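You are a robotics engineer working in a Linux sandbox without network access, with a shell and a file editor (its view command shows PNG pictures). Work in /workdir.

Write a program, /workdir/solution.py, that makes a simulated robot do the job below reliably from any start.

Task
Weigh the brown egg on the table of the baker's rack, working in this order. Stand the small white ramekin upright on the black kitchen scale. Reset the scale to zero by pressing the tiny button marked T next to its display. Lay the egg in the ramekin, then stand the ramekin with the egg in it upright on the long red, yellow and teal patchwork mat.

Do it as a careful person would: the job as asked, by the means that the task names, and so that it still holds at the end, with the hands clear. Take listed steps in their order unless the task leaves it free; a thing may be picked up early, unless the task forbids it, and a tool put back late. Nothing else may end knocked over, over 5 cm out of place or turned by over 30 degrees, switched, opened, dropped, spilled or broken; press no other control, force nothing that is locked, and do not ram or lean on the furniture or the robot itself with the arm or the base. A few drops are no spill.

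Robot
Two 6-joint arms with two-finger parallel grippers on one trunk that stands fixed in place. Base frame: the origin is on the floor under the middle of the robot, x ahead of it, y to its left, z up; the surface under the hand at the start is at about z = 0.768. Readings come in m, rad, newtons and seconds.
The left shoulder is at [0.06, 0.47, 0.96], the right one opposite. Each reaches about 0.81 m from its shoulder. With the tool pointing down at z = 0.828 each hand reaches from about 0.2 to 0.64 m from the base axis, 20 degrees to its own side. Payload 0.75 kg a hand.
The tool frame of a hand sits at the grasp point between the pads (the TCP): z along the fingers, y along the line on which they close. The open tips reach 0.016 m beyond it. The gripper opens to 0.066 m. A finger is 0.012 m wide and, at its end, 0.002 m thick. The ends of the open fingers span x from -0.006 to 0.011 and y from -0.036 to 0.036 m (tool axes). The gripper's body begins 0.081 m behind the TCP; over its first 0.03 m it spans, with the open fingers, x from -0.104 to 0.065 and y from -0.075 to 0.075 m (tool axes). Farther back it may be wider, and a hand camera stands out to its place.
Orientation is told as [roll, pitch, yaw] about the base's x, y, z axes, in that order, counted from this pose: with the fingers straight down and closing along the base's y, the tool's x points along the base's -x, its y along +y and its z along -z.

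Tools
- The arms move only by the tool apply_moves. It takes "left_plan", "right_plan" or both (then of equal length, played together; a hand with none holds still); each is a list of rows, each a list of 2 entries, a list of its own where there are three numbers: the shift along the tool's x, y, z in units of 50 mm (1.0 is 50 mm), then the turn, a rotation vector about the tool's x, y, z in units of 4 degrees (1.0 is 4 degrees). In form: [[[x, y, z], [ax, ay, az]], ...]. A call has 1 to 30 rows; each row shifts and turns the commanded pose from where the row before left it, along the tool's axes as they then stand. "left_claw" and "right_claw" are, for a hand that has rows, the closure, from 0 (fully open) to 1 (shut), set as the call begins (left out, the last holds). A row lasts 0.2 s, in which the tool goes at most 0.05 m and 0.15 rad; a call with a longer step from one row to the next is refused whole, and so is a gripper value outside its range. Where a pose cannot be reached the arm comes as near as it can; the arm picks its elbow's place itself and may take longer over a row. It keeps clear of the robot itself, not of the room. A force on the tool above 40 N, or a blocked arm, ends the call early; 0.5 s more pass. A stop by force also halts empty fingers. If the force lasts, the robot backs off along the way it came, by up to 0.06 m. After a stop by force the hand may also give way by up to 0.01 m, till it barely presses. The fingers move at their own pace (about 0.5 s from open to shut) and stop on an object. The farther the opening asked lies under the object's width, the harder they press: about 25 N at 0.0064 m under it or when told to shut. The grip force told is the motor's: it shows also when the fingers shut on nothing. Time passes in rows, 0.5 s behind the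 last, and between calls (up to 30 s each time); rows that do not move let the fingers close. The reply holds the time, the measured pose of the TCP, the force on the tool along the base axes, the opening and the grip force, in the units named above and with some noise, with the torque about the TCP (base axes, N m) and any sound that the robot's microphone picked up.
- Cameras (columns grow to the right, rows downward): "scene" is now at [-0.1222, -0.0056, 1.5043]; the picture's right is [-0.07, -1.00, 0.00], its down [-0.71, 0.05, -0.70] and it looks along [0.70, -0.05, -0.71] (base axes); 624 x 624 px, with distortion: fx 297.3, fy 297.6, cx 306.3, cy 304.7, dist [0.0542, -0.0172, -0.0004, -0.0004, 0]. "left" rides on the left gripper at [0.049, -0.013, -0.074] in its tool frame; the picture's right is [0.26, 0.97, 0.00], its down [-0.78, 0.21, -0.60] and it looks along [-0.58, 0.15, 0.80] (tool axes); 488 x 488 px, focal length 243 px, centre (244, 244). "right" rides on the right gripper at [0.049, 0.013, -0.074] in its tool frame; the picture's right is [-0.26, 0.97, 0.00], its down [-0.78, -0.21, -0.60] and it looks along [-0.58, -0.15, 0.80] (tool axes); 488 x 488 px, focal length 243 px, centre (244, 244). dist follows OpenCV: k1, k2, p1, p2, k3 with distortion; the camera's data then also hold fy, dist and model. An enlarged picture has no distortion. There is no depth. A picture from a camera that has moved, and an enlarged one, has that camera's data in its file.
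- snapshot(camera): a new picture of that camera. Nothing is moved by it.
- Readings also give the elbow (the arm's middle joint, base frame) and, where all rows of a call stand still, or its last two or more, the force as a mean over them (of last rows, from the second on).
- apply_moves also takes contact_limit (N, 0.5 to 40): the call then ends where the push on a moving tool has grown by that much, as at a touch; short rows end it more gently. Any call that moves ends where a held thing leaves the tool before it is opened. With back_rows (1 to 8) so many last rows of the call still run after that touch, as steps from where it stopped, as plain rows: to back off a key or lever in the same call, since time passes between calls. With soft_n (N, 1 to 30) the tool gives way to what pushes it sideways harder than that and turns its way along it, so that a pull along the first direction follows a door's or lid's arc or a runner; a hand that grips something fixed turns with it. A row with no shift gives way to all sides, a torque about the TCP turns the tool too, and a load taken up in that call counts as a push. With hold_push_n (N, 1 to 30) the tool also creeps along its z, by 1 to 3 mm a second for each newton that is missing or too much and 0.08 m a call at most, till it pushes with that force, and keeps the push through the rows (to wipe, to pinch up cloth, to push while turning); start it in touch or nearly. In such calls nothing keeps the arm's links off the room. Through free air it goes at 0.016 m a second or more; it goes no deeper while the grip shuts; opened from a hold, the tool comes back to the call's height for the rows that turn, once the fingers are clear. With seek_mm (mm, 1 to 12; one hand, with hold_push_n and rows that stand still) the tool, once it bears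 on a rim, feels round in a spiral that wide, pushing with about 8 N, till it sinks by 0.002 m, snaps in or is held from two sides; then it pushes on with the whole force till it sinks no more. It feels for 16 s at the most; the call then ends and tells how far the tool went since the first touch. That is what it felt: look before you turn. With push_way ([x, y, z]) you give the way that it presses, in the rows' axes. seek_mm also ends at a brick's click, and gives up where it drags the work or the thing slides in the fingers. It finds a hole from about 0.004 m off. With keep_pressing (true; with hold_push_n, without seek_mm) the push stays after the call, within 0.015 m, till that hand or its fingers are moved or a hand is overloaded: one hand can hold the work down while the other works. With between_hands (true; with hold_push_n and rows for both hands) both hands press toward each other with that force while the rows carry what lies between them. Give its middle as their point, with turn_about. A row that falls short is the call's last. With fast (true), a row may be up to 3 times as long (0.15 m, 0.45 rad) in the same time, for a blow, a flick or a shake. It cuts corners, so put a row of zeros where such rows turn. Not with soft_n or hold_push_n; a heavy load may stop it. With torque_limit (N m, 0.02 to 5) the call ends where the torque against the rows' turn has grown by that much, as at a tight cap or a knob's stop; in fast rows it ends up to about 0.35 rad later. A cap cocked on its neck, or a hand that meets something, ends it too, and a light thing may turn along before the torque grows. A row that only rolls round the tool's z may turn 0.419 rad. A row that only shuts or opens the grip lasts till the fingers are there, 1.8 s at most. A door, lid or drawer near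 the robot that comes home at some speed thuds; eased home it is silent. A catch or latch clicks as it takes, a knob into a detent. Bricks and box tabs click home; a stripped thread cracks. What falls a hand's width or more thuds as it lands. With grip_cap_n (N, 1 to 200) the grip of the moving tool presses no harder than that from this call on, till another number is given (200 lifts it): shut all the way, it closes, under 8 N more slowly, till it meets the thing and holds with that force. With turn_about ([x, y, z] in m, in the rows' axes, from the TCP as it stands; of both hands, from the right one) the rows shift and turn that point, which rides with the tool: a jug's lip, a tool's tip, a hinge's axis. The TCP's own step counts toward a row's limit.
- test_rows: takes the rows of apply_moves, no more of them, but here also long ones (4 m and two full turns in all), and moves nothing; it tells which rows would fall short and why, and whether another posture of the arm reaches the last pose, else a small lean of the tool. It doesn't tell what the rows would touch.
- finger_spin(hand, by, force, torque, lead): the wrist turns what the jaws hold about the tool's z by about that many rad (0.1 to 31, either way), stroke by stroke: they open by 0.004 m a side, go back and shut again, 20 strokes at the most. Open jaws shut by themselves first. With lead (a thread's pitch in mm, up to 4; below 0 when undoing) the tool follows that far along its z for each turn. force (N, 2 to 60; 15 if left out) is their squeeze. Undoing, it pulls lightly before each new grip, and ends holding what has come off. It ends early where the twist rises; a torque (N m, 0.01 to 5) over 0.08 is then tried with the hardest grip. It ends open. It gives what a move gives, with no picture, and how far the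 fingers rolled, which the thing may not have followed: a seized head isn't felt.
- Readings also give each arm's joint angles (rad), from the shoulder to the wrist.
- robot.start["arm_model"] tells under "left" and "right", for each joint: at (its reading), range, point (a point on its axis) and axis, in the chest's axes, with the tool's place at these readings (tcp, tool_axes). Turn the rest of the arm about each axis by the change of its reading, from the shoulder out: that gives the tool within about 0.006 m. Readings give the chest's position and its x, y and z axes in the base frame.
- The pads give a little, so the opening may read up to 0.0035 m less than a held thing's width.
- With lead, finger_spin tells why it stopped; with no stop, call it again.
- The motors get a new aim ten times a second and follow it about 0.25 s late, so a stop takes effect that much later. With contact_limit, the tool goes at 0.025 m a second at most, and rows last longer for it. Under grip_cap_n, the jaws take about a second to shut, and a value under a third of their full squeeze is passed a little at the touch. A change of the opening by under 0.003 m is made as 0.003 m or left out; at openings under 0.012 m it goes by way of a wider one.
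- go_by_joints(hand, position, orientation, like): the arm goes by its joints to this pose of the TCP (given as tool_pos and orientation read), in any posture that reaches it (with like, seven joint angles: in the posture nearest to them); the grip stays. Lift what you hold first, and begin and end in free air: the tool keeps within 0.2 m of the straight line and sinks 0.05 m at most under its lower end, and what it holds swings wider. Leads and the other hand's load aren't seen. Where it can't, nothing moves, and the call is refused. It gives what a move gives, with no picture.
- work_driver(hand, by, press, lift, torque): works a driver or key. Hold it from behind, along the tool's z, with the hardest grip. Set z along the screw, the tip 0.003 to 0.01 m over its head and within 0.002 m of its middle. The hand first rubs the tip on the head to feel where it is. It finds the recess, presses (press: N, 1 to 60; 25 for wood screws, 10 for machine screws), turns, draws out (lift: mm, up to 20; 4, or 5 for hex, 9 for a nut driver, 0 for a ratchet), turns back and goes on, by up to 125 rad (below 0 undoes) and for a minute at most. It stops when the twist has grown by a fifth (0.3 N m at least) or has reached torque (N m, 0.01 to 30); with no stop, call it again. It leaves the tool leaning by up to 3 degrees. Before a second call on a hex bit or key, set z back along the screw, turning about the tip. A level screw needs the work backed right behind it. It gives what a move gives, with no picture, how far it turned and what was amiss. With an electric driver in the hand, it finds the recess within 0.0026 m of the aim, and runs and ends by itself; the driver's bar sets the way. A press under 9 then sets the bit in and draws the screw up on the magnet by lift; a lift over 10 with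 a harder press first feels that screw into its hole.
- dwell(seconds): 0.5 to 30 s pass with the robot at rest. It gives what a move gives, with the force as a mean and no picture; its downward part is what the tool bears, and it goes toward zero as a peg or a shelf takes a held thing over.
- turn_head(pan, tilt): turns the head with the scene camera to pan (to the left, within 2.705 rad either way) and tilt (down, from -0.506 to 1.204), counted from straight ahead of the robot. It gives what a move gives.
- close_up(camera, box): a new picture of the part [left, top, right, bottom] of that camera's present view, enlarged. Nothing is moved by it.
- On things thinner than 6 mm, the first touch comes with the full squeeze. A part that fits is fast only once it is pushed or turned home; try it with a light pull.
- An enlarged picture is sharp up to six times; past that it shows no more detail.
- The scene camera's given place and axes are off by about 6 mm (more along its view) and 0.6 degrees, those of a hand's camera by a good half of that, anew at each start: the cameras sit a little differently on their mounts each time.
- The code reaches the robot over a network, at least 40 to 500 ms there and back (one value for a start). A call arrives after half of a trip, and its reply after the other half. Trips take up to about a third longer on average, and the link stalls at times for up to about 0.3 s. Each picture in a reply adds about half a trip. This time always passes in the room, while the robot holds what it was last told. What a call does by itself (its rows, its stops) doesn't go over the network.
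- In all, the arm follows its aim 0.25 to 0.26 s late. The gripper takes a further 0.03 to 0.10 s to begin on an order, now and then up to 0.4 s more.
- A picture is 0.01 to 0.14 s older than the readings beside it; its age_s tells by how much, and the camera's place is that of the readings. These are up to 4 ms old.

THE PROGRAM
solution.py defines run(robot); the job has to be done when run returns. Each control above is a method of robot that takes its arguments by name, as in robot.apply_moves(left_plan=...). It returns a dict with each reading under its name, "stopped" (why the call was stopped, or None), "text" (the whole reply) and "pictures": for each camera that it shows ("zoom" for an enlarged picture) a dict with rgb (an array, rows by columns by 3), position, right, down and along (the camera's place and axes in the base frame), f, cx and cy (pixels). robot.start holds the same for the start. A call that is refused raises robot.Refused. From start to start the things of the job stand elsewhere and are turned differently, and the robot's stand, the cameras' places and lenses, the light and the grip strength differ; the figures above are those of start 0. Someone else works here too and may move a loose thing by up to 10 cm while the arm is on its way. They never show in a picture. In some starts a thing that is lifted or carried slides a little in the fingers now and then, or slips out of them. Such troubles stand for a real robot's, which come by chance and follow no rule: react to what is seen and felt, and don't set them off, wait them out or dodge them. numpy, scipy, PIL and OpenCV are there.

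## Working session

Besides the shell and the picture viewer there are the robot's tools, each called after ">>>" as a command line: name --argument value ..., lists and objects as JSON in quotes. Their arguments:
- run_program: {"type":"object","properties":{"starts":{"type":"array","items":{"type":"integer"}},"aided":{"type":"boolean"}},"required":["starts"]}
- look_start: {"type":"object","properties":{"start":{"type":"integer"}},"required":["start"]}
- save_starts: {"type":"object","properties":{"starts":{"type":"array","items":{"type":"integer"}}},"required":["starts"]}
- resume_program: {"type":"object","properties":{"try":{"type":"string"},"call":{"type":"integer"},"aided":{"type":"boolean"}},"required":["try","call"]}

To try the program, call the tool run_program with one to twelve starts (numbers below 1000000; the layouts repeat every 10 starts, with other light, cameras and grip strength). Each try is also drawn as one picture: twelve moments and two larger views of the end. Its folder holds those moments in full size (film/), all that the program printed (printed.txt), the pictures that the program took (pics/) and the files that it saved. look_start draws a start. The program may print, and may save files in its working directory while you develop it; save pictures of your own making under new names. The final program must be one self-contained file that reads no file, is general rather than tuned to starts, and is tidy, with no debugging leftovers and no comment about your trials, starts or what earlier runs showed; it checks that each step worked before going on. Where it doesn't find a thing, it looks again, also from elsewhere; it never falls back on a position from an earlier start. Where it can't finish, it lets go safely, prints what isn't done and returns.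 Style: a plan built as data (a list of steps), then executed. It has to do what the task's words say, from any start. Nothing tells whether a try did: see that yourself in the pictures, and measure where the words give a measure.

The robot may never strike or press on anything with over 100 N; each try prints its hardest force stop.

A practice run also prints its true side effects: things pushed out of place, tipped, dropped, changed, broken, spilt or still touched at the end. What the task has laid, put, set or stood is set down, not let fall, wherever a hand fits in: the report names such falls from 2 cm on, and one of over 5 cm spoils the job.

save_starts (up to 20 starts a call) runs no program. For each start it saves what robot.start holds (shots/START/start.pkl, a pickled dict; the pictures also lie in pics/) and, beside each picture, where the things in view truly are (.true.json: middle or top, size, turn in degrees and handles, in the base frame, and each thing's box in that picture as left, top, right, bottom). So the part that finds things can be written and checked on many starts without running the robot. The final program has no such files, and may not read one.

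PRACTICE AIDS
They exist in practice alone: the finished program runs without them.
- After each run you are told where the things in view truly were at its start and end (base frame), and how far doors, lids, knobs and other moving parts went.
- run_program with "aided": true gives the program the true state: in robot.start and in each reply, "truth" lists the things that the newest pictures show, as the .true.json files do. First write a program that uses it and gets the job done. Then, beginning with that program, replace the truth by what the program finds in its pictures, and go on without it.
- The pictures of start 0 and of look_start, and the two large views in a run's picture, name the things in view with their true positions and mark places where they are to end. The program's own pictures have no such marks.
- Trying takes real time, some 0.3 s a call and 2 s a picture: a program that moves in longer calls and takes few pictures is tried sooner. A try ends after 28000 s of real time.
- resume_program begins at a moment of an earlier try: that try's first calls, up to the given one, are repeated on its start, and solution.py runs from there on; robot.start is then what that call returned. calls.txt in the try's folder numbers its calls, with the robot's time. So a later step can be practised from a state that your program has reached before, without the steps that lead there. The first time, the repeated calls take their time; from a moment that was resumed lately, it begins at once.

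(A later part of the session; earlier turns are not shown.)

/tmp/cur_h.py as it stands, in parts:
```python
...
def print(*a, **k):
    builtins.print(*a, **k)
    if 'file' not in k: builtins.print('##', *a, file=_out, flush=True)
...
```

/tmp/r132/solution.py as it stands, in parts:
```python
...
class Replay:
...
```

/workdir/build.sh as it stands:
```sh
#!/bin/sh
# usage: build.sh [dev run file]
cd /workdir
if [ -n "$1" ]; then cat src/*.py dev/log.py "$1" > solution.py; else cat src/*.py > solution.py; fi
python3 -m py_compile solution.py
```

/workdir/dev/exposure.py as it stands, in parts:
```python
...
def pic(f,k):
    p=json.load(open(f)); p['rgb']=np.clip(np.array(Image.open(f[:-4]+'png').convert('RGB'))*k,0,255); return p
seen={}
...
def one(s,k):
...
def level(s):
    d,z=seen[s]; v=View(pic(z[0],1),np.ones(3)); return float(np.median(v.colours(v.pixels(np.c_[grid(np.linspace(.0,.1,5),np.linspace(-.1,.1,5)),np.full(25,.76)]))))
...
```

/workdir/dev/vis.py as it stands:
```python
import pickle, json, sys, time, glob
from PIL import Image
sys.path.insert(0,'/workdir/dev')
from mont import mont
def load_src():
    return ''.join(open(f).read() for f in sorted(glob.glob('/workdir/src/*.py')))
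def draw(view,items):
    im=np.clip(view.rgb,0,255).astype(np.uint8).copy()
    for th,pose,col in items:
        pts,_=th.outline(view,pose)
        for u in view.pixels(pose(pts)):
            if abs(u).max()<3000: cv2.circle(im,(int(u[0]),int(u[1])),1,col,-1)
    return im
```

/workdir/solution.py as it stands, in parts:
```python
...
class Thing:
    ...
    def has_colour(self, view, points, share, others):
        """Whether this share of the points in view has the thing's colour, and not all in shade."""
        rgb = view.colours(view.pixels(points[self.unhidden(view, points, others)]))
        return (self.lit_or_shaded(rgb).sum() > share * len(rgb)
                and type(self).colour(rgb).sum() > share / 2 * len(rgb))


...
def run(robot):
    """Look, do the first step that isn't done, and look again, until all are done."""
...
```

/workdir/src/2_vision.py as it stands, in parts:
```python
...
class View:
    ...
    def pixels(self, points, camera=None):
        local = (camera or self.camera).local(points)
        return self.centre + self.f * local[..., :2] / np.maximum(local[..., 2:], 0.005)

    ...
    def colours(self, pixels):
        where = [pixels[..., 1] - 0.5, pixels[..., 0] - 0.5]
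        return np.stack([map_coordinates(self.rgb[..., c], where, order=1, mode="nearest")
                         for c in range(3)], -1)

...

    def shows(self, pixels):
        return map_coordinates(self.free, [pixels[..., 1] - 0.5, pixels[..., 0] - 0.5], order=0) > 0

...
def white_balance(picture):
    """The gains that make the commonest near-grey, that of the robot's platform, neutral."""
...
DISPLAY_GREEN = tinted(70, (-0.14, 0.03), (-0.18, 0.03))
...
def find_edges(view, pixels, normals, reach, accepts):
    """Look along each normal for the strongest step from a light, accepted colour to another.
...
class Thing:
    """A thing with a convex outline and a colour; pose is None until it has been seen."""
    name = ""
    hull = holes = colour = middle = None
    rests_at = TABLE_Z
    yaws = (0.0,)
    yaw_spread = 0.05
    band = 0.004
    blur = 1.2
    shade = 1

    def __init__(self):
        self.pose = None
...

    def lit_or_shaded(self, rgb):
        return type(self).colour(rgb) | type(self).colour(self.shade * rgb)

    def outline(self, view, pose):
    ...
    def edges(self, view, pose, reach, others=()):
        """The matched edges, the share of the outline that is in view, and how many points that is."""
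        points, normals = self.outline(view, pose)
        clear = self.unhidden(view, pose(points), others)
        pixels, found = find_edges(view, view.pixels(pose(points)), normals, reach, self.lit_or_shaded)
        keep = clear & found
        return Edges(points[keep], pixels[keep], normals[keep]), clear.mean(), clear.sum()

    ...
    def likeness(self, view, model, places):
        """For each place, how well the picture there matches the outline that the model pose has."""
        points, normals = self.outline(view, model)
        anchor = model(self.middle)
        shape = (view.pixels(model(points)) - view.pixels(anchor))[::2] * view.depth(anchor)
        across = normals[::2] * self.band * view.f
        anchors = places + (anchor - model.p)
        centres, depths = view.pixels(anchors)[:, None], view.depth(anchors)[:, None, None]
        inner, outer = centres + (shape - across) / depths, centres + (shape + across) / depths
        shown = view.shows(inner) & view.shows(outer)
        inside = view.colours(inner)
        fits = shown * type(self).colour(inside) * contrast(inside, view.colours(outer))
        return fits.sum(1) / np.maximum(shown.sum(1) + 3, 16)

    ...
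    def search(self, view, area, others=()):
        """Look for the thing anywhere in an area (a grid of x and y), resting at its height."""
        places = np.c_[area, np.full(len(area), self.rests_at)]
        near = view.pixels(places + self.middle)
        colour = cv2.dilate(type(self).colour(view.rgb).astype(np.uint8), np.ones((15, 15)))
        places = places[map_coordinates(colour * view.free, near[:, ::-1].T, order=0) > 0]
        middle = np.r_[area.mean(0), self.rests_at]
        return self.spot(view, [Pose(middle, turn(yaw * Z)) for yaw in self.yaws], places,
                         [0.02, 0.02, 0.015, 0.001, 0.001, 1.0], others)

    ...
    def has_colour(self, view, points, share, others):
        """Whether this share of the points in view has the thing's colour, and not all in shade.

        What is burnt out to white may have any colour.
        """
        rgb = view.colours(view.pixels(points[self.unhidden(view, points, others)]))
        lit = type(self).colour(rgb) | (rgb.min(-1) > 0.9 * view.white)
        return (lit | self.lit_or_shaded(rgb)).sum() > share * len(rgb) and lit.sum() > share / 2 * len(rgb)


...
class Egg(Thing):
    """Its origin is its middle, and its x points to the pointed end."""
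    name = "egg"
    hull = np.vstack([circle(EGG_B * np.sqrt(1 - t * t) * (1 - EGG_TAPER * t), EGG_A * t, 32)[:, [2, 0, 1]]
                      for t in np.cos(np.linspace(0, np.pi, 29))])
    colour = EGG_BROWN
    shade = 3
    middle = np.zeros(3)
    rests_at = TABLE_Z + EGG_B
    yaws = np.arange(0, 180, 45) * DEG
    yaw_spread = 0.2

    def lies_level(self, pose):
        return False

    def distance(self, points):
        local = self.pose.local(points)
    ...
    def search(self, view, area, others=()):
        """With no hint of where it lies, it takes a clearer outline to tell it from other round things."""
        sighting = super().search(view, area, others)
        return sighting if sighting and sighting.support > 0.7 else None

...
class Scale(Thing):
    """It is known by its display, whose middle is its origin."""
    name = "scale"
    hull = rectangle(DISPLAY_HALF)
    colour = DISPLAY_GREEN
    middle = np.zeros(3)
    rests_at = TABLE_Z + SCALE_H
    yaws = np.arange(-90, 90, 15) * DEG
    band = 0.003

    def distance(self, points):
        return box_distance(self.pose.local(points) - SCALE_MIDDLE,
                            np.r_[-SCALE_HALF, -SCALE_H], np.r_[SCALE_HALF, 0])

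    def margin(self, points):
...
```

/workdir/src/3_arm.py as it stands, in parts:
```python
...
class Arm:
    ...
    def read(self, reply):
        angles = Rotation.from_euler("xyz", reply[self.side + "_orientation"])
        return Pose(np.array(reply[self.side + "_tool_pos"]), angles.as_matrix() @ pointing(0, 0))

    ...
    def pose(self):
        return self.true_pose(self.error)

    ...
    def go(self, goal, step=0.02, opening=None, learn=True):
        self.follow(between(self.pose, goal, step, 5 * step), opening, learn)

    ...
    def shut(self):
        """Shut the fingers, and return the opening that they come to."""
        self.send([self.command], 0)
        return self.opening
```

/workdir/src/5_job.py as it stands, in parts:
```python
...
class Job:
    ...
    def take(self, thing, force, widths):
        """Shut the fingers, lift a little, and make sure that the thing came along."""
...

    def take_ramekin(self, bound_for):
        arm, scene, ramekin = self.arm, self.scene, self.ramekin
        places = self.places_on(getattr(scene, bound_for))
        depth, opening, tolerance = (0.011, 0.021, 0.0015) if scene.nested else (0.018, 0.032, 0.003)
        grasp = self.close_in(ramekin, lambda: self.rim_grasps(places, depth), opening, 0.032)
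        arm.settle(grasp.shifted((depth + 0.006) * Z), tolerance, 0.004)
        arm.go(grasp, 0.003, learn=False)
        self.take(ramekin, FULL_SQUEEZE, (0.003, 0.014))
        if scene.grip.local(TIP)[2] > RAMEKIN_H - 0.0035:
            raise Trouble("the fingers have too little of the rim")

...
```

```bash
cd /workdir && sed -n 225,235p src/2_vision.py; grep -n "def spot" -A22 src/2_vision.py; cat dev/log.py; cat dev/cur.py
```

```text
            if self.credible(view, sighting, others) and sighting.support > 0.75:
                break
        return self.surest([s for s in sightings if self.credible(view, s, others)])

    @staticmethod
    def surest(sightings):
        return max(sightings, key=lambda s: s.support * min(s.visible, 0.8), default=None)

    def best_turn(self, view, pose, spread, others):
        return self.refine(view, pose, spread, others)

213:    def spot(self, view, models, places, spread, others=()):
214-        """The best sighting of the thing at any of the places, turned like one of the models."""
215-        places = places[view.depth(places) > 0.04]
216-        if not len(places) or view.depth(models[0].p) < 0.04:
217-            return None
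218-        scores = np.array([self.likeness(view, model, places) for model in models])
219-        sightings = []
220-        while len(sightings) < 6 and scores.max() > 0.4:
221-            m, i = np.unravel_index(scores.argmax(), scores.shape)
222-            scores[:, length(places - places[i]) < 0.02] = 0
223-            sighting = self.best_turn(view, Pose(places[i], models[m].R), spread, others)
224-            sightings.append(sighting)
225-            if self.credible(view, sighting, others) and sighting.support > 0.75:
226-                break
227-        return self.surest([s for s in sightings if self.credible(view, s, others)])
228-
229-    @staticmethod
230-    def surest(sightings):
231-        return max(sightings, key=lambda s: s.support * min(s.visible, 0.8), default=None)
232-
233-    def best_turn(self, view, pose, spread, others):
234-        return self.refine(view, pose, spread, others)
235-


# ---- development only
import pickle, time
class Logged:
    def __init__(s, robot):
        s._r = robot; s.start = robot.start; s.Refused = robot.Refused; s.log = [('start', None, robot.start)]
    def __getattr__(s, name):
        def call(**k):
            r = getattr(s._r, name)(**k); s.log.append((name, k, r)); return r
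        return call
    def save(s):
        pickle.dump(s.log, open('log.pkl', 'wb'))
class Replay:
    class Refused(Exception): pass
    class End(BaseException): pass
    def __init__(s, run):
        s.log = pickle.load(open(run + '/log.pkl', 'rb')); s.start = s.log[0][2]; s.i = 0
    def __getattr__(s, name):
        def call(**k):
            s.i += 1
            if s.i >= len(s.log) or s.log[s.i][0] != name: raise Replay.End(f'{s.i} {name}')
            return s.log[s.i][2]
        return call
np.set_printoptions(suppress=True, linewidth=200, precision=1)
def _wrap(cls, name, after):
    f = getattr(cls, name)
    def g(self, *a, **k):
        t0 = time.process_time()
        r = f(self, *a, **k); after(self, r, time.process_time() - t0, *a, **k); return r
    setattr(cls, name, g)
def _n(robot): return robot.i if isinstance(robot, Replay) else len(robot.log) - 1
_out = open('trace.txt', 'w')
def say(*a): print(*a, file=_out, flush=True)
def _follow(s, r, dt, path, *a, **k):
    g = path[-1]
    say(_n(s.robot), s.side[0], 'move', len(path), g.p * 1000, 'miss', (s.pose.p - g.p) * 1000, 'q', ((s.joints(s.reading) - s.joints_for(g)) * 1000).round(), 'F', s.reply[s.side + '_force'], 'w', s.opening, 't', s.reply['time'])
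_wrap(Arm, 'follow', _follow)
_wrap(Arm, 'shut', lambda s, r, dt, *a: say(_n(s.robot), 'grip', s.squeeze, r, s.reply['left_finger_force']))
def _show(t): return f"{t.name} {t.pose.p * 1000} y{t.pose.yaw / DEG:.0f} t{np.arccos(np.clip(t.pose.R[2, 2], -1, 1)) / DEG:.0f}" if t.pose else t.name + ' none'
_wrap(Scene, 'look', lambda s, r, dt, *a: say(_n(s.robot), f'look {dt:.1f}s', [_show(t) for t in r], 'e', s.arm.error[:6] / DEG, s.arm.error[6:] * 1000, (s.grip.p * 1000, round(s.grip.local(TIP)[2] * 1000, 1)) if s.held else ''))
_wrap(Scene, 'survey', lambda s, r, dt, *a: say(_n(s.robot), f'survey {dt:.1f}s', [_show(t) for t in s.things + [s.mat, s.rack]]))
_wrap(Scene, 'calibrate', lambda s, r, dt: say(_n(s.robot), 'calibrate', r, round(s.mount_agreement, 2), (s.mount.p - s.told_mount.p) * 1000))
_wrap(Scene, 'display_reads_zero', lambda s, r, dt: say(_n(s.robot), 'zero?', r))
_wrap(Scene, 'route', lambda s, r, dt, g, b: say(f'  route {dt:.1f}s top', round(max(p.p[2] for p in r), 3)))
_cheapest = cheapest
def cheapest(options, what, last=None):
    t0 = time.process_time(); options = list(options); r = _cheapest(options, what, last)
    say(f'  choose {time.process_time() - t0:.1f}s c{min(c for c, p in options if p is r):.1f} az', round(heading(np.cross(r.R[:, 1], Z)) / DEG), 'tilt', round(np.arccos(-r.R[2, 2]) / DEG), 'q', _arm[0].joints_for(r).round(2).tolist())
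    return r
_arm = []
_hv = Scene.hand_view
def _hand_view(s):
    s._last = _hv(s); return s._last
Scene.hand_view = _hand_view
def _came(s, r, dt, before):
    after = s._last
    mouth = s.ramekin.pose(np.vstack([circle(r_, RAMEKIN_H) for r_ in np.arange(0.012, RAMEKIN_R, 0.003)]))
    mouth = mouth[before.shows(before.pixels(mouth)) & after.shows(after.pixels(mouth))]
    near = mouth[np.argsort(length(mouth - s.arm.pose(TIP)))[:100]]
    was = before.brownness(before.pixels(near))
    say(_n(s.robot), 'hangs?', r, [round(float(np.corrcoef(was, after.brownness(view.pixels(near)))[0, 1]), 2) for view in (before, after)], len(mouth))
_wrap(Scene, 'ramekin_came_along', _came)
_wrap(Job, '__init__', lambda s, r, dt, *a: _arm.insert(0, s.arm))
_wrap(Scene, 'check_on', lambda s, r, dt, b: say(_n(s.robot), 'check', _show(b)))
def _filled(s, r, dt, view):
    def brownness(points):
        _, red, blue = tones(view.colours(view.pixels(points)))
        return red - blue
    mouth = s.pose(np.vstack([circle(radius, RAMEKIN_H) for radius in (0.006, 0.011, 0.016, 0.02)]))
    wall = s.pose(circle(RAMEKIN_R, RAMEKIN_H / 2))
    wall = wall[np.argsort(length(wall - view.camera.p))[:20]]
    say('  filled', r, round(float(np.percentile(brownness(mouth), 90) - np.median(brownness(wall))), 3))
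_wrap(Ramekin, 'looks_filled', _filled)
_wrap(Scene, 'fuse', lambda s, r, dt, t, v, seen, sigmas: r or say('  rejected', t.name, sigmas, (seen.p - t.pose.p) * 1000))
_run = run
import builtins
def print(*a, **k):
    builtins.print(*a, **k)
    if 'file' not in k: builtins.print('##', *a, file=_out, flush=True)
def run(robot):
    if not isinstance(robot, Replay): robot = Logged(robot)
    try: _run(robot)
    finally:
        if isinstance(robot, Logged): robot.save()
```

```bash
cd /workdir && d=runs/041_start141; ls $d/pics | sed -n 60,148p | tr '\n' ' '; cat dev/mont.py
```

```text
087_zoom.png 088_zoom.json 088_zoom.png 089_zoom.json 089_zoom.png 090_zoom.json 090_zoom.png 093_left.json 093_left.png 095_left.json 095_left.png 101_left.json 101_left.png 107_left.json 107_left.png 109_left.json 109_left.png 114_zoom.json 114_zoom.png 115_zoom.json 115_zoom.png 116_zoom.json 116_zoom.png 119_left.json 119_left.png 121_left.json 121_left.png 127_left.json 127_left.png 132_left.json 132_left.png 135_left.json 135_left.png 139_zoom.json 139_zoom.png 140_zoom.json 140_zoom.png 141_zoom.json 141_zoom.png 144_left.json 144_left.png 146_left.json 146_left.png 152_left.json 152_left.png 157_left.json 157_left.png 159_left.json 159_left.png 164_zoom.json 164_zoom.png 165_zoom.json 165_zoom.png 166_zoom.json 166_zoom.png 168_left.json 168_left.png 170_left.json 170_left.png 178_left.json 178_left.png 180_left.json 180_left.png 185_zoom.json 185_zoom.png 186_zoom.json 186_zoom.png 187_zoom.json 187_zoom.png 189_left.json 189_left.png 191_left.json 191_left.png 197_left.json 197_left.png 199_zoom.json 199_zoom.png 200_left.json 200_left.png 205_left.json 205_left.png 207_left.json 207_left.png 211_zoom.json 211_zoom.png 212_zoom.json 212_zoom.png 213_zoom.json 213_zoom.png import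 sys
from PIL import Image, ImageDraw
def mont(files,out,cols=3,size=488):
    rows=(len(files)+cols-1)//cols
    W=Image.new('RGB',(size*cols,size*rows))
    for i,f in enumerate(files):
        im=Image.open(f).convert('RGB') if isinstance(f,str) else Image.fromarray(f)
        s=size/max(im.size); im=im.resize((int(im.size[0]*s),int(im.size[1]*s)),Image.LANCZOS)
        if isinstance(f,str): ImageDraw.Draw(im).text((3,3),f.split('/')[-1],fill=(255,255,0))
        W.paste(im,((i%cols)*size,(i//cols)*size))
    W.save(out)
if __name__=='__main__':
    mont(sys.argv[4:],sys.argv[1],int(sys.argv[2]),int(sys.argv[3]))
```

```bash
cd /workdir && d=runs/041_start141/pics; python3 dev/mont.py m0.png 4 400 $d/095_left.png $d/101_left.png $d/121_left.png $d/127_left.png $d/146_left.png $d/152_left.png $d/170_left.png $d/178_left.png $d/191_left.png $d/197_left.png $d/090_zoom.png $d/187_zoom.png
```

```text
(no output)
```

View /workdir/m0.png

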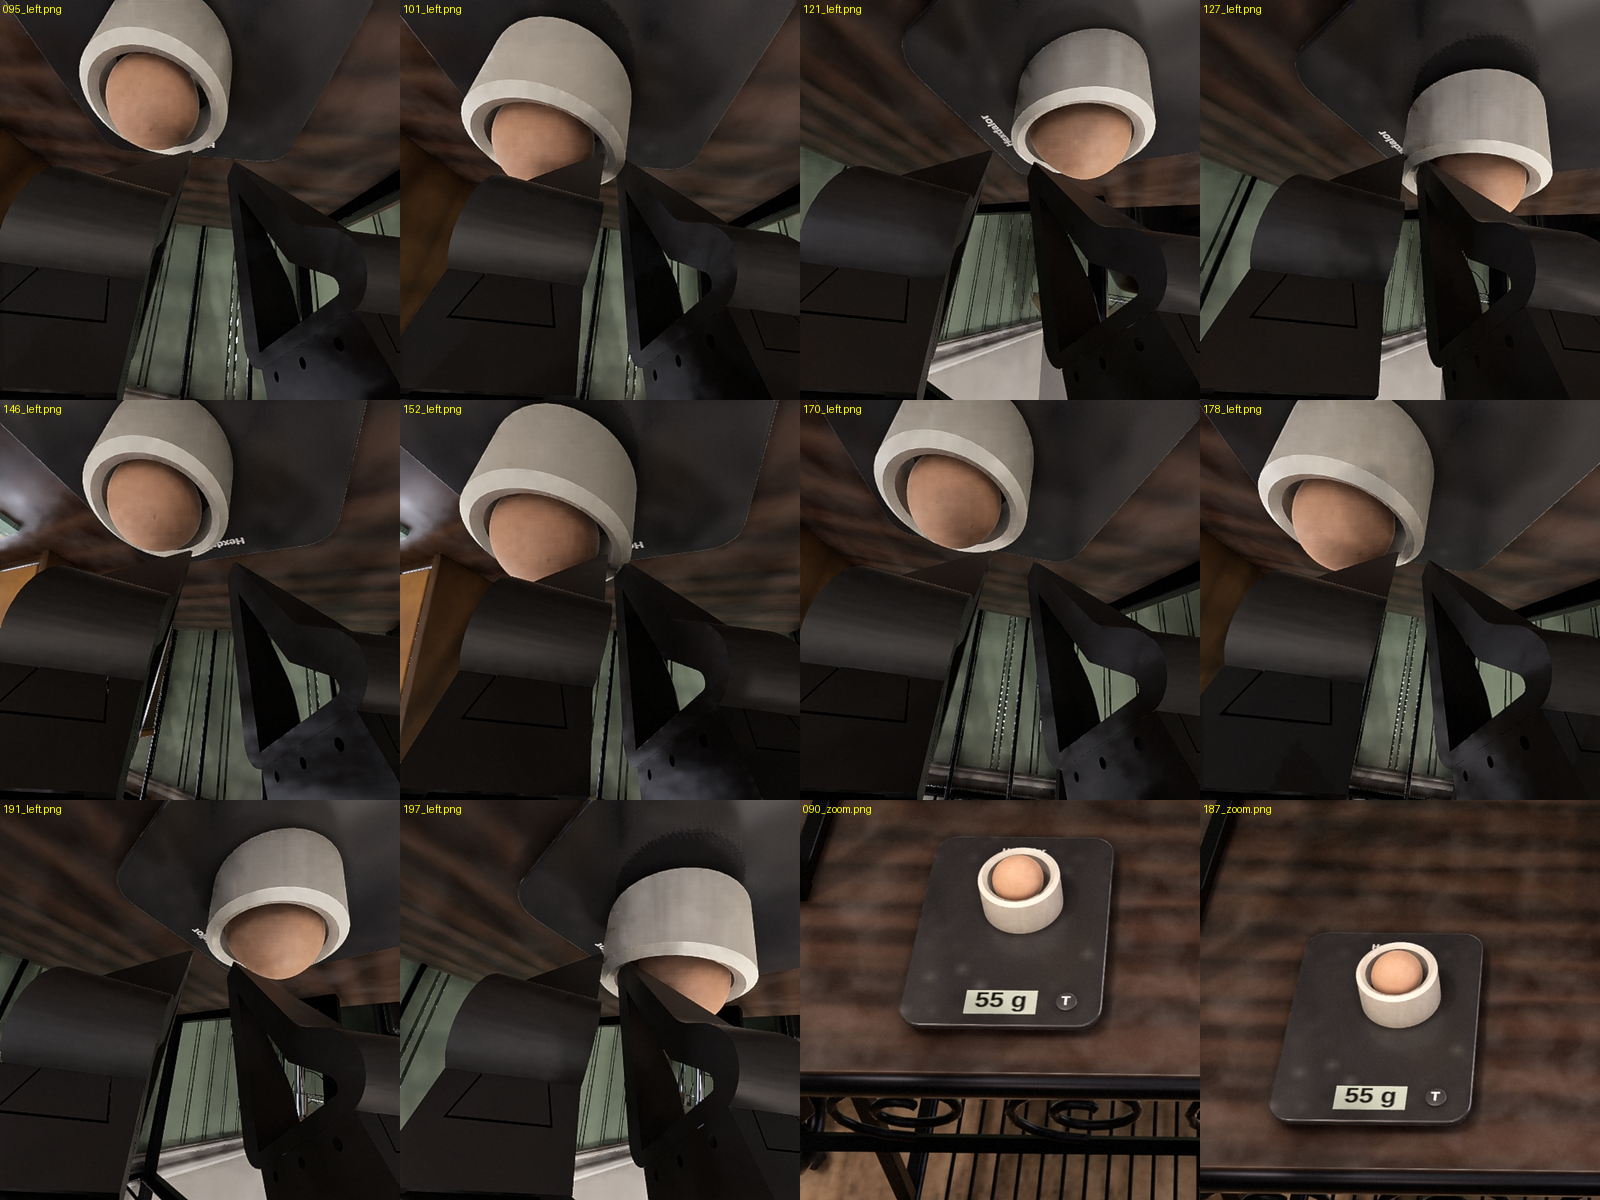

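```bash
cd /workdir && cat > dev/holds.py <<'E'
import sys,glob,re
for pat in sys.argv[1:]:
  for d in sorted(glob.glob(f'/workdir/runs/{pat}*')):
    try: L=open(d+'/trace.txt').read().split('\n')
    except FileNotFoundError: continue
    on=False
    for i,l in enumerate(L):
        if l.startswith('## Next'): on='on the mat' in l
        if on and ' grip 200' in l and 'move' in L[i-1]:
            ch=[x for x in L[:i] if 'choose' in x][-1]
            m=re.search(r'miss \[(.*?)\].*F (\[.*?\])',L[i-1]); m0=re.search(r'miss \[(.*?)\].*F (\[.*?\])',L[i-2])
            nxt=next((x for x in L[i+1:i+8] if 'look' in x),'')
            h=re.search(r', ([-\d.]+)\)\s*$',nxt) or re.search(r'float64\(([-\d.]+)\)\)',nxt)
            t=re.search(r' t(\d+)',nxt)
            print(d[14:],' '.join(ch.split()[2:7]),'| pre',m0 and ' '.join(m0[1].split()),'| miss',' '.join(m[1].split()),'F',m[2],'w',L[i].split()[3],'hold',h and h[1],'lean',t and t[1])
E
python3 dev/holds.py 035 036 037 038
```

```text
035_start100 c12.1 az -35 tilt 25 | pre -0.6 -0.1 0.8 | miss 2.6 0.6 4.9 F [-2.9, 2.1, -0.2] w 0.007 hold 29.7 lean 3
035_start101 c15.3 az -46 tilt 30 | pre 0.7 -0.5 -0.6 | miss 1.2 -1.3 3.2 F [5.0, -4.1, -1.4] w 0.0078 hold 28.2 lean 0
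035_start102 c14.4 az 13 tilt 35 | pre -0.2 -0.1 0.6 | miss 1. -0.6 0.3 F [-5.9, 8.2, -1.8] w 0.0065 hold 25.4 lean 1
035_start103 c12.3 az -10 tilt 20 | pre -0.4 -0.4 0.1 | miss 1.6 -1. 4.7 F [-0.3, 1.8, -0.6] w 0.0094 hold 29.6 lean 0
035_start104 c13.4 az 22 tilt 30 | pre 0.2 -0.3 0.1 | miss 0.1 -1.9 1. F [7.2, -6.6, -1.1] w 0.0063 hold 25.5 lean 1
035_start105 c13.8 az 41 tilt 30 | pre -0.1 -0.7 -1.3 | miss 0.7 -1.1 1. F [-2.9, 1.6, -1.3] w 0.0064 hold 25.6 lean 1
035_start106 c14.3 az -55 tilt 35 | pre -0.2 -0.1 -0.7 | miss 1. 0.2 1.7 F [-5.4, 3.3, -0.8] w 0.0093 hold 26.5 lean 1
035_start107 c11.1 az -15 tilt 15 | pre -0.2 -0.4 -0.3 | miss 1. -0.9 3. F [-5.7, 3.5, -1.4] w 0.0096 hold 27.9 lean 0
035_start108 c13.1 az -50 tilt 30 | pre -0.7 -0.2 -0.9 | miss 0.1 0.6 1.5 F [-5.1, 2.3, -2.5] w 0.0064 hold 26.4 lean 1
035_start109 c13.3 az -37 tilt 30 | pre 1.1 -0.3 0. | miss 1.2 -0.4 3.5 F [-5.2, 2.3, -2.7] w 0.0095 hold 28.7 lean 1
035_start118 c14.3 az -38 tilt 30 | pre 1.2 -0.1 0.5 | miss -0.2 0.7 3. F [-3.2, 1.9, -0.2] w 0.0064 hold 27.8 lean 1
035_start119 c13.4 az -61 tilt 30 | pre 0. 0.8 0.3 | miss 1.3 0.7 4.8 F [-8.2, 3.3, -0.3] w 0.0098 hold 30.5 lean 0
036_start120 c11.8 az 6 tilt 20 | pre 0.5 -0.4 0.5 | miss 0.1 -1.2 3. F [-0.3, 1.5, -2.1] w 0.0093 hold None lean None
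036_start120 c12.8 az -64 tilt 25 | pre -0.5 -0.3 0.8 | miss 1.7 1.3 3.8 F [-14.3, 4.6, -0.4] w 0.0096 hold 29.0 lean 0
036_start121 c15.4 az -15 tilt 30 | pre 0. 0.7 0.8 | miss 2.3 -1.1 8.9 F [-1.6, 1.4, 1.2] w 0.0085 hold 33.2 lean 0
036_start121 c15.9 az 45 tilt 35 | pre -0.9 0.1 -1. | miss 1.2 -1. 6.8 F [-5.8, 5.5, 2.2] w 0.0095 hold 30.4 lean 1
036_start122 c15.8 az 45 tilt 35 | pre 0.4 -0.3 0.6 | miss 1. -1.3 6. F [-9.3, 11.3, 0.1] w 0.0091 hold 29.6 lean 3
036_start123 c12.3 az -41 tilt 25 | pre 0.6 -0.5 1.1 | miss 1.9 -0.8 8.3 F [-12.1, 4.7, 2.3] w 0.0065 hold 34.2 lean 0
036_start123 c12.4 az 28 tilt 25 | pre -1. 0.3 -0.2 | miss 1.3 -0.9 4.4 F [-0.9, -0.2, 1.5] w 0.0097 hold 30.4 lean 2
036_start124 c13.0 az 12 tilt 30 | pre -0.6 -0.2 -0.9 | miss 3.1 -1.6 5.1 F [1.7, -0.5, 0.0] w 0.0066 hold 29.4 lean 2
036_start125 c13.3 az -49 tilt 25 | pre 0.6 0.1 -0.6 | miss 0.2 -1.2 2.6 F [-2.2, 0.4, -0.3] w 0.0087 hold 28.4 lean 0
036_start126 c14.2 az -18 tilt 35 | pre 0.2 -0.3 0.9 | miss -0.1 0.5 0.7 F [2.6, -1.9, -3.3] w 0.0099 hold 26.3 lean 0
036_start126 c13.6 az -72 tilt 35 | pre 0.1 0.1 0.5 | miss 0.1 0.3 2.1 F [-4.2, 4.6, -0.3] w 0.0095 hold 27.6 lean 1
036_start127 c11.4 az -67 tilt 15 | pre 0.5 0. -0.9 | miss -0.5 -0.7 4. F [-7.9, 2.2, -2.1] w 0.009 hold 29.5 lean 4
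036_start128 c13.2 az -48 tilt 30 | pre 0.6 0.6 0.8 | miss 1.4 0.4 5.2 F [-1.9, 2.1, -0.1] w 0.0063 hold 30.8 lean 0
036_start129 c13.1 az -47 tilt 30 | pre -0.1 1.1 0.7 | miss 2.3 0.3 5.9 F [-5.7, 0.6, -0.3] w 0.0099 hold 30.3 lean 0
037_start130 c12.0 az 8 tilt 25 | pre 0.3 -1.2 0.2 | miss 0.9 -0.5 2.3 F [-6.6, 6.0, -0.9] w 0.0065 hold 27.6 lean 0
037_start131 c15.2 az 35 tilt 35 | pre 0.9 -0.5 0.5 | miss 1.3 -2. 3.9 F [12.6, -16.2, 0.7] w 0.0102 hold 27.9 lean 0
037_start132 c14.1 az 14 tilt 35 | pre -0.3 -0. -0.3 | miss 0.6 -0.8 2.5 F [-5.2, 6.5, -2.2] w 0.01 hold 27.1 lean 0
037_start133 c12.7 az -22 tilt 20 | pre 0.2 0.9 -0.6 | miss 2.7 -0. 2.9 F [7.0, -3.5, 0.6] w 0.0074 hold 27.7 lean 1
037_start137 c11.1 az -16 tilt 15 | pre -0.5 0.3 -0.3 | miss 0.6 -0.4 -0.3 F [-0.2, -2.0, -2.2] w 0.0065 hold 25.5 lean 3
037_start138 c13.3 az -48 tilt 30 | pre -0.7 0.7 -0.3 | miss -0.7 0.3 0.9 F [1.3, -0.4, -0.1] w 0.0096 hold 25.7 lean 0
038_start132 c14.2 az -66 tilt 35 | pre 0.9 -0.2 1.1 | miss 0.5 1.4 2.3 F [-6.3, 2.0, -0.5] w 0.0094 hold 27.8 lean 0
038_start137 c11.4 az -76 tilt 15 | pre -1.3 0.1 -0.7 | miss -0.1 0.2 2.1 F [-8.3, 4.6, -2.4] w 0.0064 hold 26.5 lean 1
038_start138 c13.7 az -38 tilt 25 | pre 0.1 -0.8 0.3 | miss -0.9 1. 1.1 F [-1.9, 2.0, 1.3] w 0.0064 hold 26.3 lean 0
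```

```bash
cd /workdir && cat dev/sub.py && rm -rf /tmp/srcB && cp -r src /tmp/srcB && python3 - <<'E'
p='/tmp/srcB/2_vision.py'; s=open(p).read()
def sub(a,b):
    global s
    assert s.count(a)==1,a
    s=s.replace(a,b)
sub('''    def shows(self, pixels):''','''    def burnt_out(self, rgb):
        """Whether a colour is too bright for the camera, so that it may be any."""
        return rgb.min(-1) > 0.9 * self.white

    def shows(self, pixels):''')
sub('''    def lit_or_shaded(self, rgb):
        return type(self).colour(rgb) | type(self).colour(self.shade * rgb)
''','''    def lit(self, view, rgb):
        return type(self).colour(rgb) | view.burnt_out(rgb)

    def lit_or_shaded(self, view, rgb):
        return self.lit(view, rgb) | type(self).colour(self.shade * rgb)
''')
sub('''        pixels, found = find_edges(view, view.pixels(pose(points)), normals, reach, self.lit_or_shaded)
''','''        pixels, found = find_edges(view, view.pixels(pose(points)), normals, reach,
                                   lambda rgb: self.lit_or_shaded(view, rgb))
''')
sub('shown * type(self).colour(inside) *','shown * self.lit(view, inside) *')
sub('cv2.dilate(type(self).colour(view.rgb).astype','cv2.dilate(self.lit(view, view.rgb).astype')
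sub('''        """Whether this share of the points in view has the thing's colour, and not all in shade.

        What is burnt out to white may have any colour.
        """
''','''        """Whether this share of the points in view has the thing's colour, and not all in shade."""
''')
sub('''        lit = type(self).colour(rgb) | (rgb.min(-1) > 0.9 * view.white)
        return (lit | self.lit_or_shaded(rgb)).sum() > share * len(rgb) and lit.sum() > share / 2 * len(rgb)
''','''        return (self.lit_or_shaded(view, rgb).sum() > share * len(rgb)
                and self.lit(view, rgb).sum() > share / 2 * len(rgb))
''')
open(p,'w').write(s)
E
grep -n "lit_or_shaded\|\.white" /tmp/srcB/*.py
(python3 dev/exposure.py /tmp/srcB 1 > /tmp/e1.txt 2>&1 &) ; timeout 560 python3 dev/exposure.py /tmp/srcB 150 > /tmp/e150.txt 2>&1; sleep 10; python3 - <<'E'
import ast,re
for f in ('/tmp/e1.txt','/tmp/e150.txt'):
    t=open(f).read().strip().split('\n')[-1]
    try:
        d=ast.literal_eval(t[t.index('{'):]); print(f,t[:8],{k:[x for x in v if x!='nonzero'] for k,v in d.items() if v!=['nonzero']})
    except Exception as e: print(f,t[:300])
E
```

```text
def sub(f,a,b):
    f='/workdir/src/'+[n for n in __import__('os').listdir('/workdir/src') if n.startswith(str(f))][0]
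    s=open(f).read(); assert s.count(a)==1,(f,a,s.count(a)); open(f,'w').write(s.replace(a,b))
/tmp/srcB/2_vision.py:9:        self.white = 255 * gains.min()
/tmp/srcB/2_vision.py:10:        balanced = np.minimum(picture["rgb"] * gains, self.white)
/tmp/srcB/2_vision.py:44:        return rgb.min(-1) > 0.9 * self.white
/tmp/srcB/2_vision.py:155:    def lit_or_shaded(self, view, rgb):
/tmp/srcB/2_vision.py:186:                                   lambda rgb: self.lit_or_shaded(view, rgb))
/tmp/srcB/2_vision.py:275:        return (self.lit_or_shaded(view, rgb).sum() > share * len(rgb)
/tmp/e1.txt 1 81 {86 {}
/tmp/e150.txt 150 81 { {76: ['no bread box'], 85: ['no scale', 'no ramekin']}
```

```bash
cd /workdir && cp /tmp/srcB/2_vision.py src/2_vision.py && cat > t.py <<'E'
import sys; sys.argv=['x','/workdir/src']
exec(open('/workdir/dev/exposure.py').read().split("if __name__")[0])
for s in (85,76):
    d,z=seen[s]; L=level(s)
    for k in (1,125/L,140/L,150/L):
        print(s,round(L*k),white_balance(pic(d+'/pics/000_scene.json',k)).round(3),one(s,k))
# burnt-out share in the hand pictures
out=[]
for s,(d,z) in seen.items():
    sh=[(np.array(Image.open(f).convert('RGB')).min(-1)>225).mean() for f in sorted(glob.glob(d+'/pics/*left.png'))[1:]]
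    if sh: out.append((round(float(np.median(sh))*100,2),round(max(sh)*100,1),s))
print(sorted(out)[-12:])
E
python3 t.py; cat dev/tr.sh; ls dev
```

```text
85 74 [1.014 1.    0.912] []
85 125 [1.014 1.    0.912] []
85 140 [1.014 1.    0.911] []
85 150 [1.014 1.    0.911] ['no scale', 'no ramekin']
76 96 [1.029 1.    0.908] []
76 125 [1.03  1.    0.907] []
76 140 [1.03  1.    0.906] []
76 150 [1.03  1.    0.905] ['no bread box']
[(0.66, np.float64(2.3), 103), (0.67, np.float64(4.6), 66), (0.86, np.float64(3.4), 99), (0.97, np.float64(2.7), 122), (0.99, np.float64(5.5), 144), (1.13, np.float64(3.3), 69), (1.2, np.float64(3.1), 147), (1.2, np.float64(6.4), 92), (1.27, np.float64(2.2), 148), (1.46, np.float64(3.9), 149), (1.65, np.float64(4.5), 109), (3.01, np.float64(5.5), 64)]
#!/bin/sh
# compact trace: tr.sh run [from-call]
awk -v from=${2:-0} '{ if ($1 ~ /^[0-9]+$/) n=$1; if (n+0>=from) print }' $1/trace.txt | grep -v '  route' | sed -E "s/ +/ /g; s/\[ /[/g; s/ \]/]/g; s/ q \[[^]]*\] F/ F/; s/array//g; s/'//g; s/ l move [0-9]+//; s/, mat .*//; s/ t [0-9.]+$//" | cut -c1-${3:-200}
base.py
calshow.py
clean_041.py
collect.py
corrupt.py
cur.py
eggfp.py
exp_cal.py
exp_free.py
exp_walls.py
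exposure.py
filled.py
fing.py
fit0.py
geo.py
headtest.py
holds.py
hybrid.py
kin.py
log.py
looks.py
mattest.py
mkset.py
mont.py
moved.py
plancheck.py
probe.py
replay.py
run1.py
run2.py
sagfit.py
settest.py
shim.py
sub.py
supports.py
surprise.py
tr.sh
trace.py
truth.py
vis.py
```

```bash
cd /workdir && cat dev/replay.py; ls -d runs/*start64 runs/*start92 runs/*start109 runs/*start122 runs/*start69
```

```text
import sys
exec(open('/workdir/solution.py').read().replace("open('trace.txt', 'w')","open('/tmp/trace.txt','w')"))
try: run(Replay(sys.argv[1]))
except Replay.End as e: print('end',e)
runs/025_start64
runs/025_start69
runs/027_start64
runs/028_start64
runs/034_start92
runs/035_start109
runs/036_start122
```

```bash
cd /workdir && cat > dev/revis.py <<'E'
# replay a run with its own program but the present vision; trace to the given file
import sys
RUN,OUT=sys.argv[1:3]
exec(open(RUN+'/solution.py').read().replace("open('trace.txt', 'w')",f"open('{OUT}','w')"))
exec(open('/workdir/src/2_vision.py').read())
cv2.setNumThreads(1)
try: run(Replay(RUN))
except Replay.End as e: print('end',e)
E
for p in "028_start64 035_start109" "034_start92 036_start122"; do for r in $p; do python3 dev/revis.py runs/$r /tmp/tr_$r.txt > /tmp/o_$r.txt 2>&1 & done; wait; done
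for r in 028_start64 035_start109 034_start92 036_start122; do echo == $r; tail -1 /tmp/o_$r.txt; diff <(grep -E " look " runs/$r/trace.txt | sed -E 's/look [0-9.]+s//; s/\] e .*\] \[[^]]*\]//; s/ +/ /g' | grep -oE "^[0-9]+|egg \[[^']*" | tr '\n' ' ' | sed -E 's/([0-9]+ egg)/\n\1/g' | sed -E 's/( t[0-9]+) .*/\1/') <(grep -E " look " /tmp/tr_$r.txt | sed -E 's/look [0-9.]+s//; s/\] e .*\] \[[^]]*\]//; s/ +/ /g'| grep -oE "^[0-9]+|egg \[[^']*" | tr '\n' ' ' | sed -E 's/([0-9]+ egg)/\n\1/g'| sed -E 's/( t[0-9]+) .*/\1/') | grep -E '^[<>]' | sort -k2,2n -s | head -24; done
```

```text
== 028_start64
NameError: name 'uniform_filter1d' is not defined
< 14 16 21 
< 24 egg [604.5 45.5 791.1] y-161 t1
< 37 egg [600.4 36.5 791.2] y-168 t3
< 44 egg [598. 37.5 791.1] y-163 t4
< 46 egg [598.4 38. 791.2] y-162 t5
< 70 egg [598.1 38.4 791.3] y-157 t3
< 72 egg [598.4 38.2 791.2] y-153 t2
< 76 egg [598.2 38.2 791.2] y-157 t5
< 80 egg [598.2 38.2 802.8] y-157 t9
< 86 egg [487.6 55.6 791.3] y143 t27
< 88 egg [488.2 55. 790.8] y142 t28
< 90 egg [488.6 54.8 790.5] y141 t26
< 93 egg [490.6 56.8 804.6] y142 t27
< 95 egg [587.6 185.4 863.3] y165 t24
< 96 egg [586.8 186.1 859. ] y165 t25
< 98 egg [535.4 195. 849.2] y131 t37
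< 101 egg [535.6 197. 843.4] y130 t37
< 116 egg [488.5 61. 791.7] y147 t2
< 118 egg [488.3 60.6 791.3] y147 t4
< 121 egg [488.3 60.4 790.9] y147 t6
< 124 egg [487.6 60.6 802. ] y147 t10
< 126 egg [525.5 194.2 860.4] y127 t43
< 131 egg [525.8 195.1 850.1] y129 t42
< 134 egg [528. 194.8 829.5] y129 t39
== 035_start109
NameError: name 'uniform_filter1d' is not defined
< 12 14 19 
< 31 egg [706.6 93.9 790.9] y-85 t1
< 51 egg [704.3 94.4 791.5] y-93 t4
< 53 egg [703.2 94.7 791.7] y-96 t5
< 65 egg [705.1 94.2 791.5] y-86 t4
< 67 egg [706.1 94.4 791.4] y-88 t6
< 69 egg [710.1 94.8 790.9] y-90 t13
< 73 egg [708. 91.6 805.6] y-93 t9
< 79 egg [512.8 56.8 791.3] y-63 t12
< 81 egg [513.3 56.1 791.1] y-63 t11
< 84 egg [513.6 55.8 791. ] y-63 t12
< 87 egg [512.7 58.1 804.2] y-60 t22
< 89 egg [561. 210. 862.6] y8 t37
< 95 egg [561.4 210.1 861.6] y7 t42
< 98 egg [560.8 210.3 831.4] y3 t44
== 034_start92
NameError: name 'uniform_filter1d' is not defined
< 
< 12 egg [496.9 10.7 791. ] y-21 t0
< 32 egg [495.6 14. 791.9] y-22 t7
< 38 egg [495.5 13.9 791.9] y-22 t10
< 52 egg [495.7 11.8 791.4] y-24 t7
< 54 egg [496.9 11. 791.2] y-24 t10
< 58 egg [497.6 11.5 791.1] y-24 t11
< 61 egg [497.4 10.5 803.7] y-22 t12
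< 63 egg [475.3 166.7 856.3] y-27 t28
< 66 egg [480.5 162.2 851.1] y-28 t28
< 68 egg [481.3 163.1 831.2] y-25 t32
== 036_start122
NameError: name 'uniform_filter1d' is not defined
< 12 14 19 22 
< 32 egg [482.1 23.4 791.9] y-23 t7
< 34 egg [482.1 23.3 791.9] y-22 t10
< 46 egg [481.4 21.9 791.3] y-24 t7
< 48 egg [482.6 21.2 791.1] y-24 t9
< 51 egg [483.4 21.3 791. ] y-23 t11
< 54 egg [484.2 21. 804.1] y-22 t13
< 56 egg [482.5 174.7 858.3] y-12 t34
< 61 egg [486.2 170.7 851. ] y-13 t33
< 63 egg [484.3 171.7 830.3] y10 t33
```

```bash
cd /workdir && sed -i 's/^cv2.setNumThreads(1)/from scipy.ndimage import uniform_filter1d\ncv2.setNumThreads(1)/' dev/revis.py && cat > dev/eggdiff.py <<'E'
import sys,re,numpy as np
def rd(f):
    o={}
    for l in open(f):
        m=re.match(r'(\d+) look',l)
        if m:
            e=re.search(r"egg \[(.*?)\] y(-?\d+)",l); o[int(m[1])]=np.array(e[1].split()+[e[2]],float) if e else None
    return o
a,b=rd(sys.argv[1]),rd(sys.argv[2])
print(len(a),len(b),[(k,'lost' if b[k] is None else 'gained' if a[k] is None else np.round(b[k]-a[k],1).tolist()) for k in a if k in b and ((a[k] is None)!=(b[k] is None) or (a[k] is not None and abs(a[k]-b[k])[:3].max()>0.5))])
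E
for p in "028_start64 035_start109" "034_start92 036_start122"; do for r in $p; do python3 dev/revis.py runs/$r /tmp/tr_$r.txt > /tmp/o_$r.txt 2>&1 & done; wait; done
for r in 028_start64 035_start109 034_start92 036_start122; do echo == $r; tail -1 /tmp/o_$r.txt; python3 dev/eggdiff.py runs/$r/trace.txt /tmp/tr_$r.txt; done
```

```text
== 028_start64
end 101 apply_moves
33 20 [(96, [-0.4, -1.4, 2.5, 0.0]), (98, [-2.8, -4.5, 5.9, -1.0])]
== 035_start109
end 111 apply_moves
24 21 [(65, [0.8, 0.0, -0.1, -1.0]), (73, [1.7, 0.6, 0.2, 7.0]), (79, [0.8, 0.9, 0.0, 1.0]), (81, [0.8, 0.8, 0.0, 0.0]), (84, [0.8, 0.6, 0.0, 0.0]), (87, [1.2, 0.3, -0.7, 0.0]), (95, [0.4, 0.2, -0.6, -1.0]), (98, [0.5, 2.6, 3.5, 21.0])]
== 034_start92
All steps are done.
17 17 []
== 036_start122
end 59 snapshot
17 11 []
```

```bash
cd /workdir && python3 - <<'E'
exec(open('dev/sub.py').read())
sub(2,'''    def lit(self, view, rgb):
        return type(self).colour(rgb) | view.burnt_out(rgb)

    def lit_or_shaded(self, view, rgb):
        return self.lit(view, rgb) | type(self).colour(self.shade * rgb)
''','''    def lit(self, view, rgb):
        return type(self).colour(rgb) | view.burnt_out(rgb)

    def lit_or_shaded(self, rgb):
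        return type(self).colour(rgb) | type(self).colour(self.shade * rgb)
''')
sub(2,'''        pixels, found = find_edges(view, view.pixels(pose(points)), normals, reach,
                                   lambda rgb: self.lit_or_shaded(view, rgb))
''','''        glaring = view.burnt_out(view.colours(view.pixels(pose(self.middle[None]))))
        pixels, found = find_edges(view, view.pixels(pose(points)), normals, reach,
                                   lambda rgb: self.lit_or_shaded(rgb) | (glaring & view.burnt_out(rgb)))
''')
sub(2,'''        return (self.lit_or_shaded(view, rgb).sum() > share * len(rgb)
                and self.lit(view, rgb).sum() > share / 2 * len(rgb))
''','''        lit = self.lit(view, rgb)
        return (lit | self.lit_or_shaded(rgb)).sum() > share * len(rgb) and lit.sum() > share / 2 * len(rgb)
''')
sub(2,'''    hull = holes = colour = middle = None
''','''    hull = holes = colour = None
    middle = np.zeros(3)
''')
sub(2,'''    shade = 3
    middle = np.zeros(3)
''','''    shade = 3
''')
sub(2,'''    colour = DISPLAY_GREEN
    middle = np.zeros(3)
''','''    colour = DISPLAY_GREEN
''')
sub(5,'''        arm.go(grasp, 0.003, learn=False)
        self.take(ramekin''','''        arm.go(grasp, 0.003, learn=False)
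        if scene.nested:
            arm.go(grasp, opening=0.013, learn=False)
        self.take(ramekin''')
sub(5,'''    def take_ramekin(self, bound_for):
''','''    def take_ramekin(self, bound_for):
        """Take it by its wall. An egg may stop the inner finger, which sinks farther once nearly shut."""
''')
E
for p in "028_start64 035_start109" "034_start92 036_start122"; do for r in $p; do python3 dev/revis.py runs/$r /tmp/tr_$r.txt > /tmp/o_$r.txt 2>&1 & done; wait; done
for r in 028_start64 035_start109 034_start92 036_start122; do echo == $r; tail -1 /tmp/o_$r.txt; python3 dev/eggdiff.py runs/$r/trace.txt /tmp/tr_$r.txt; done
cat > dev/expsum.py <<'E'
import ast,sys
for f in sys.argv[1:]:
  for t in open(f).read().strip().split('\n')[1:]:
    try:
        d=ast.literal_eval(t[t.index('{'):]); print(t[:7],{k:[x for x in v if x!='nonzero'] for k,v in d.items() if v!=['nonzero']})
    except Exception as e: print(f,t[:300])
E
(python3 dev/exposure.py src 1 > /tmp/e1.txt 2>&1 &) ; timeout 420 python3 dev/exposure.py src 150 > /tmp/e150.txt 2>&1; sleep 10; python3 dev/expsum.py /tmp/e1.txt /tmp/e150.txt
```

```text
== 028_start64
All steps are done.
33 33 []
== 035_start109
All steps are done.
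24 24 []
== 034_start92
All steps are done.
17 17 []
== 036_start122
All steps are done.
17 17 []
1 81 {8 {}
150 81  {76: ['no bread box'], 85: ['no scale', 'no ramekin']}
```

```bash
cd /workdir && ./build.sh dev/cur.py
```

```text
(no output)
```

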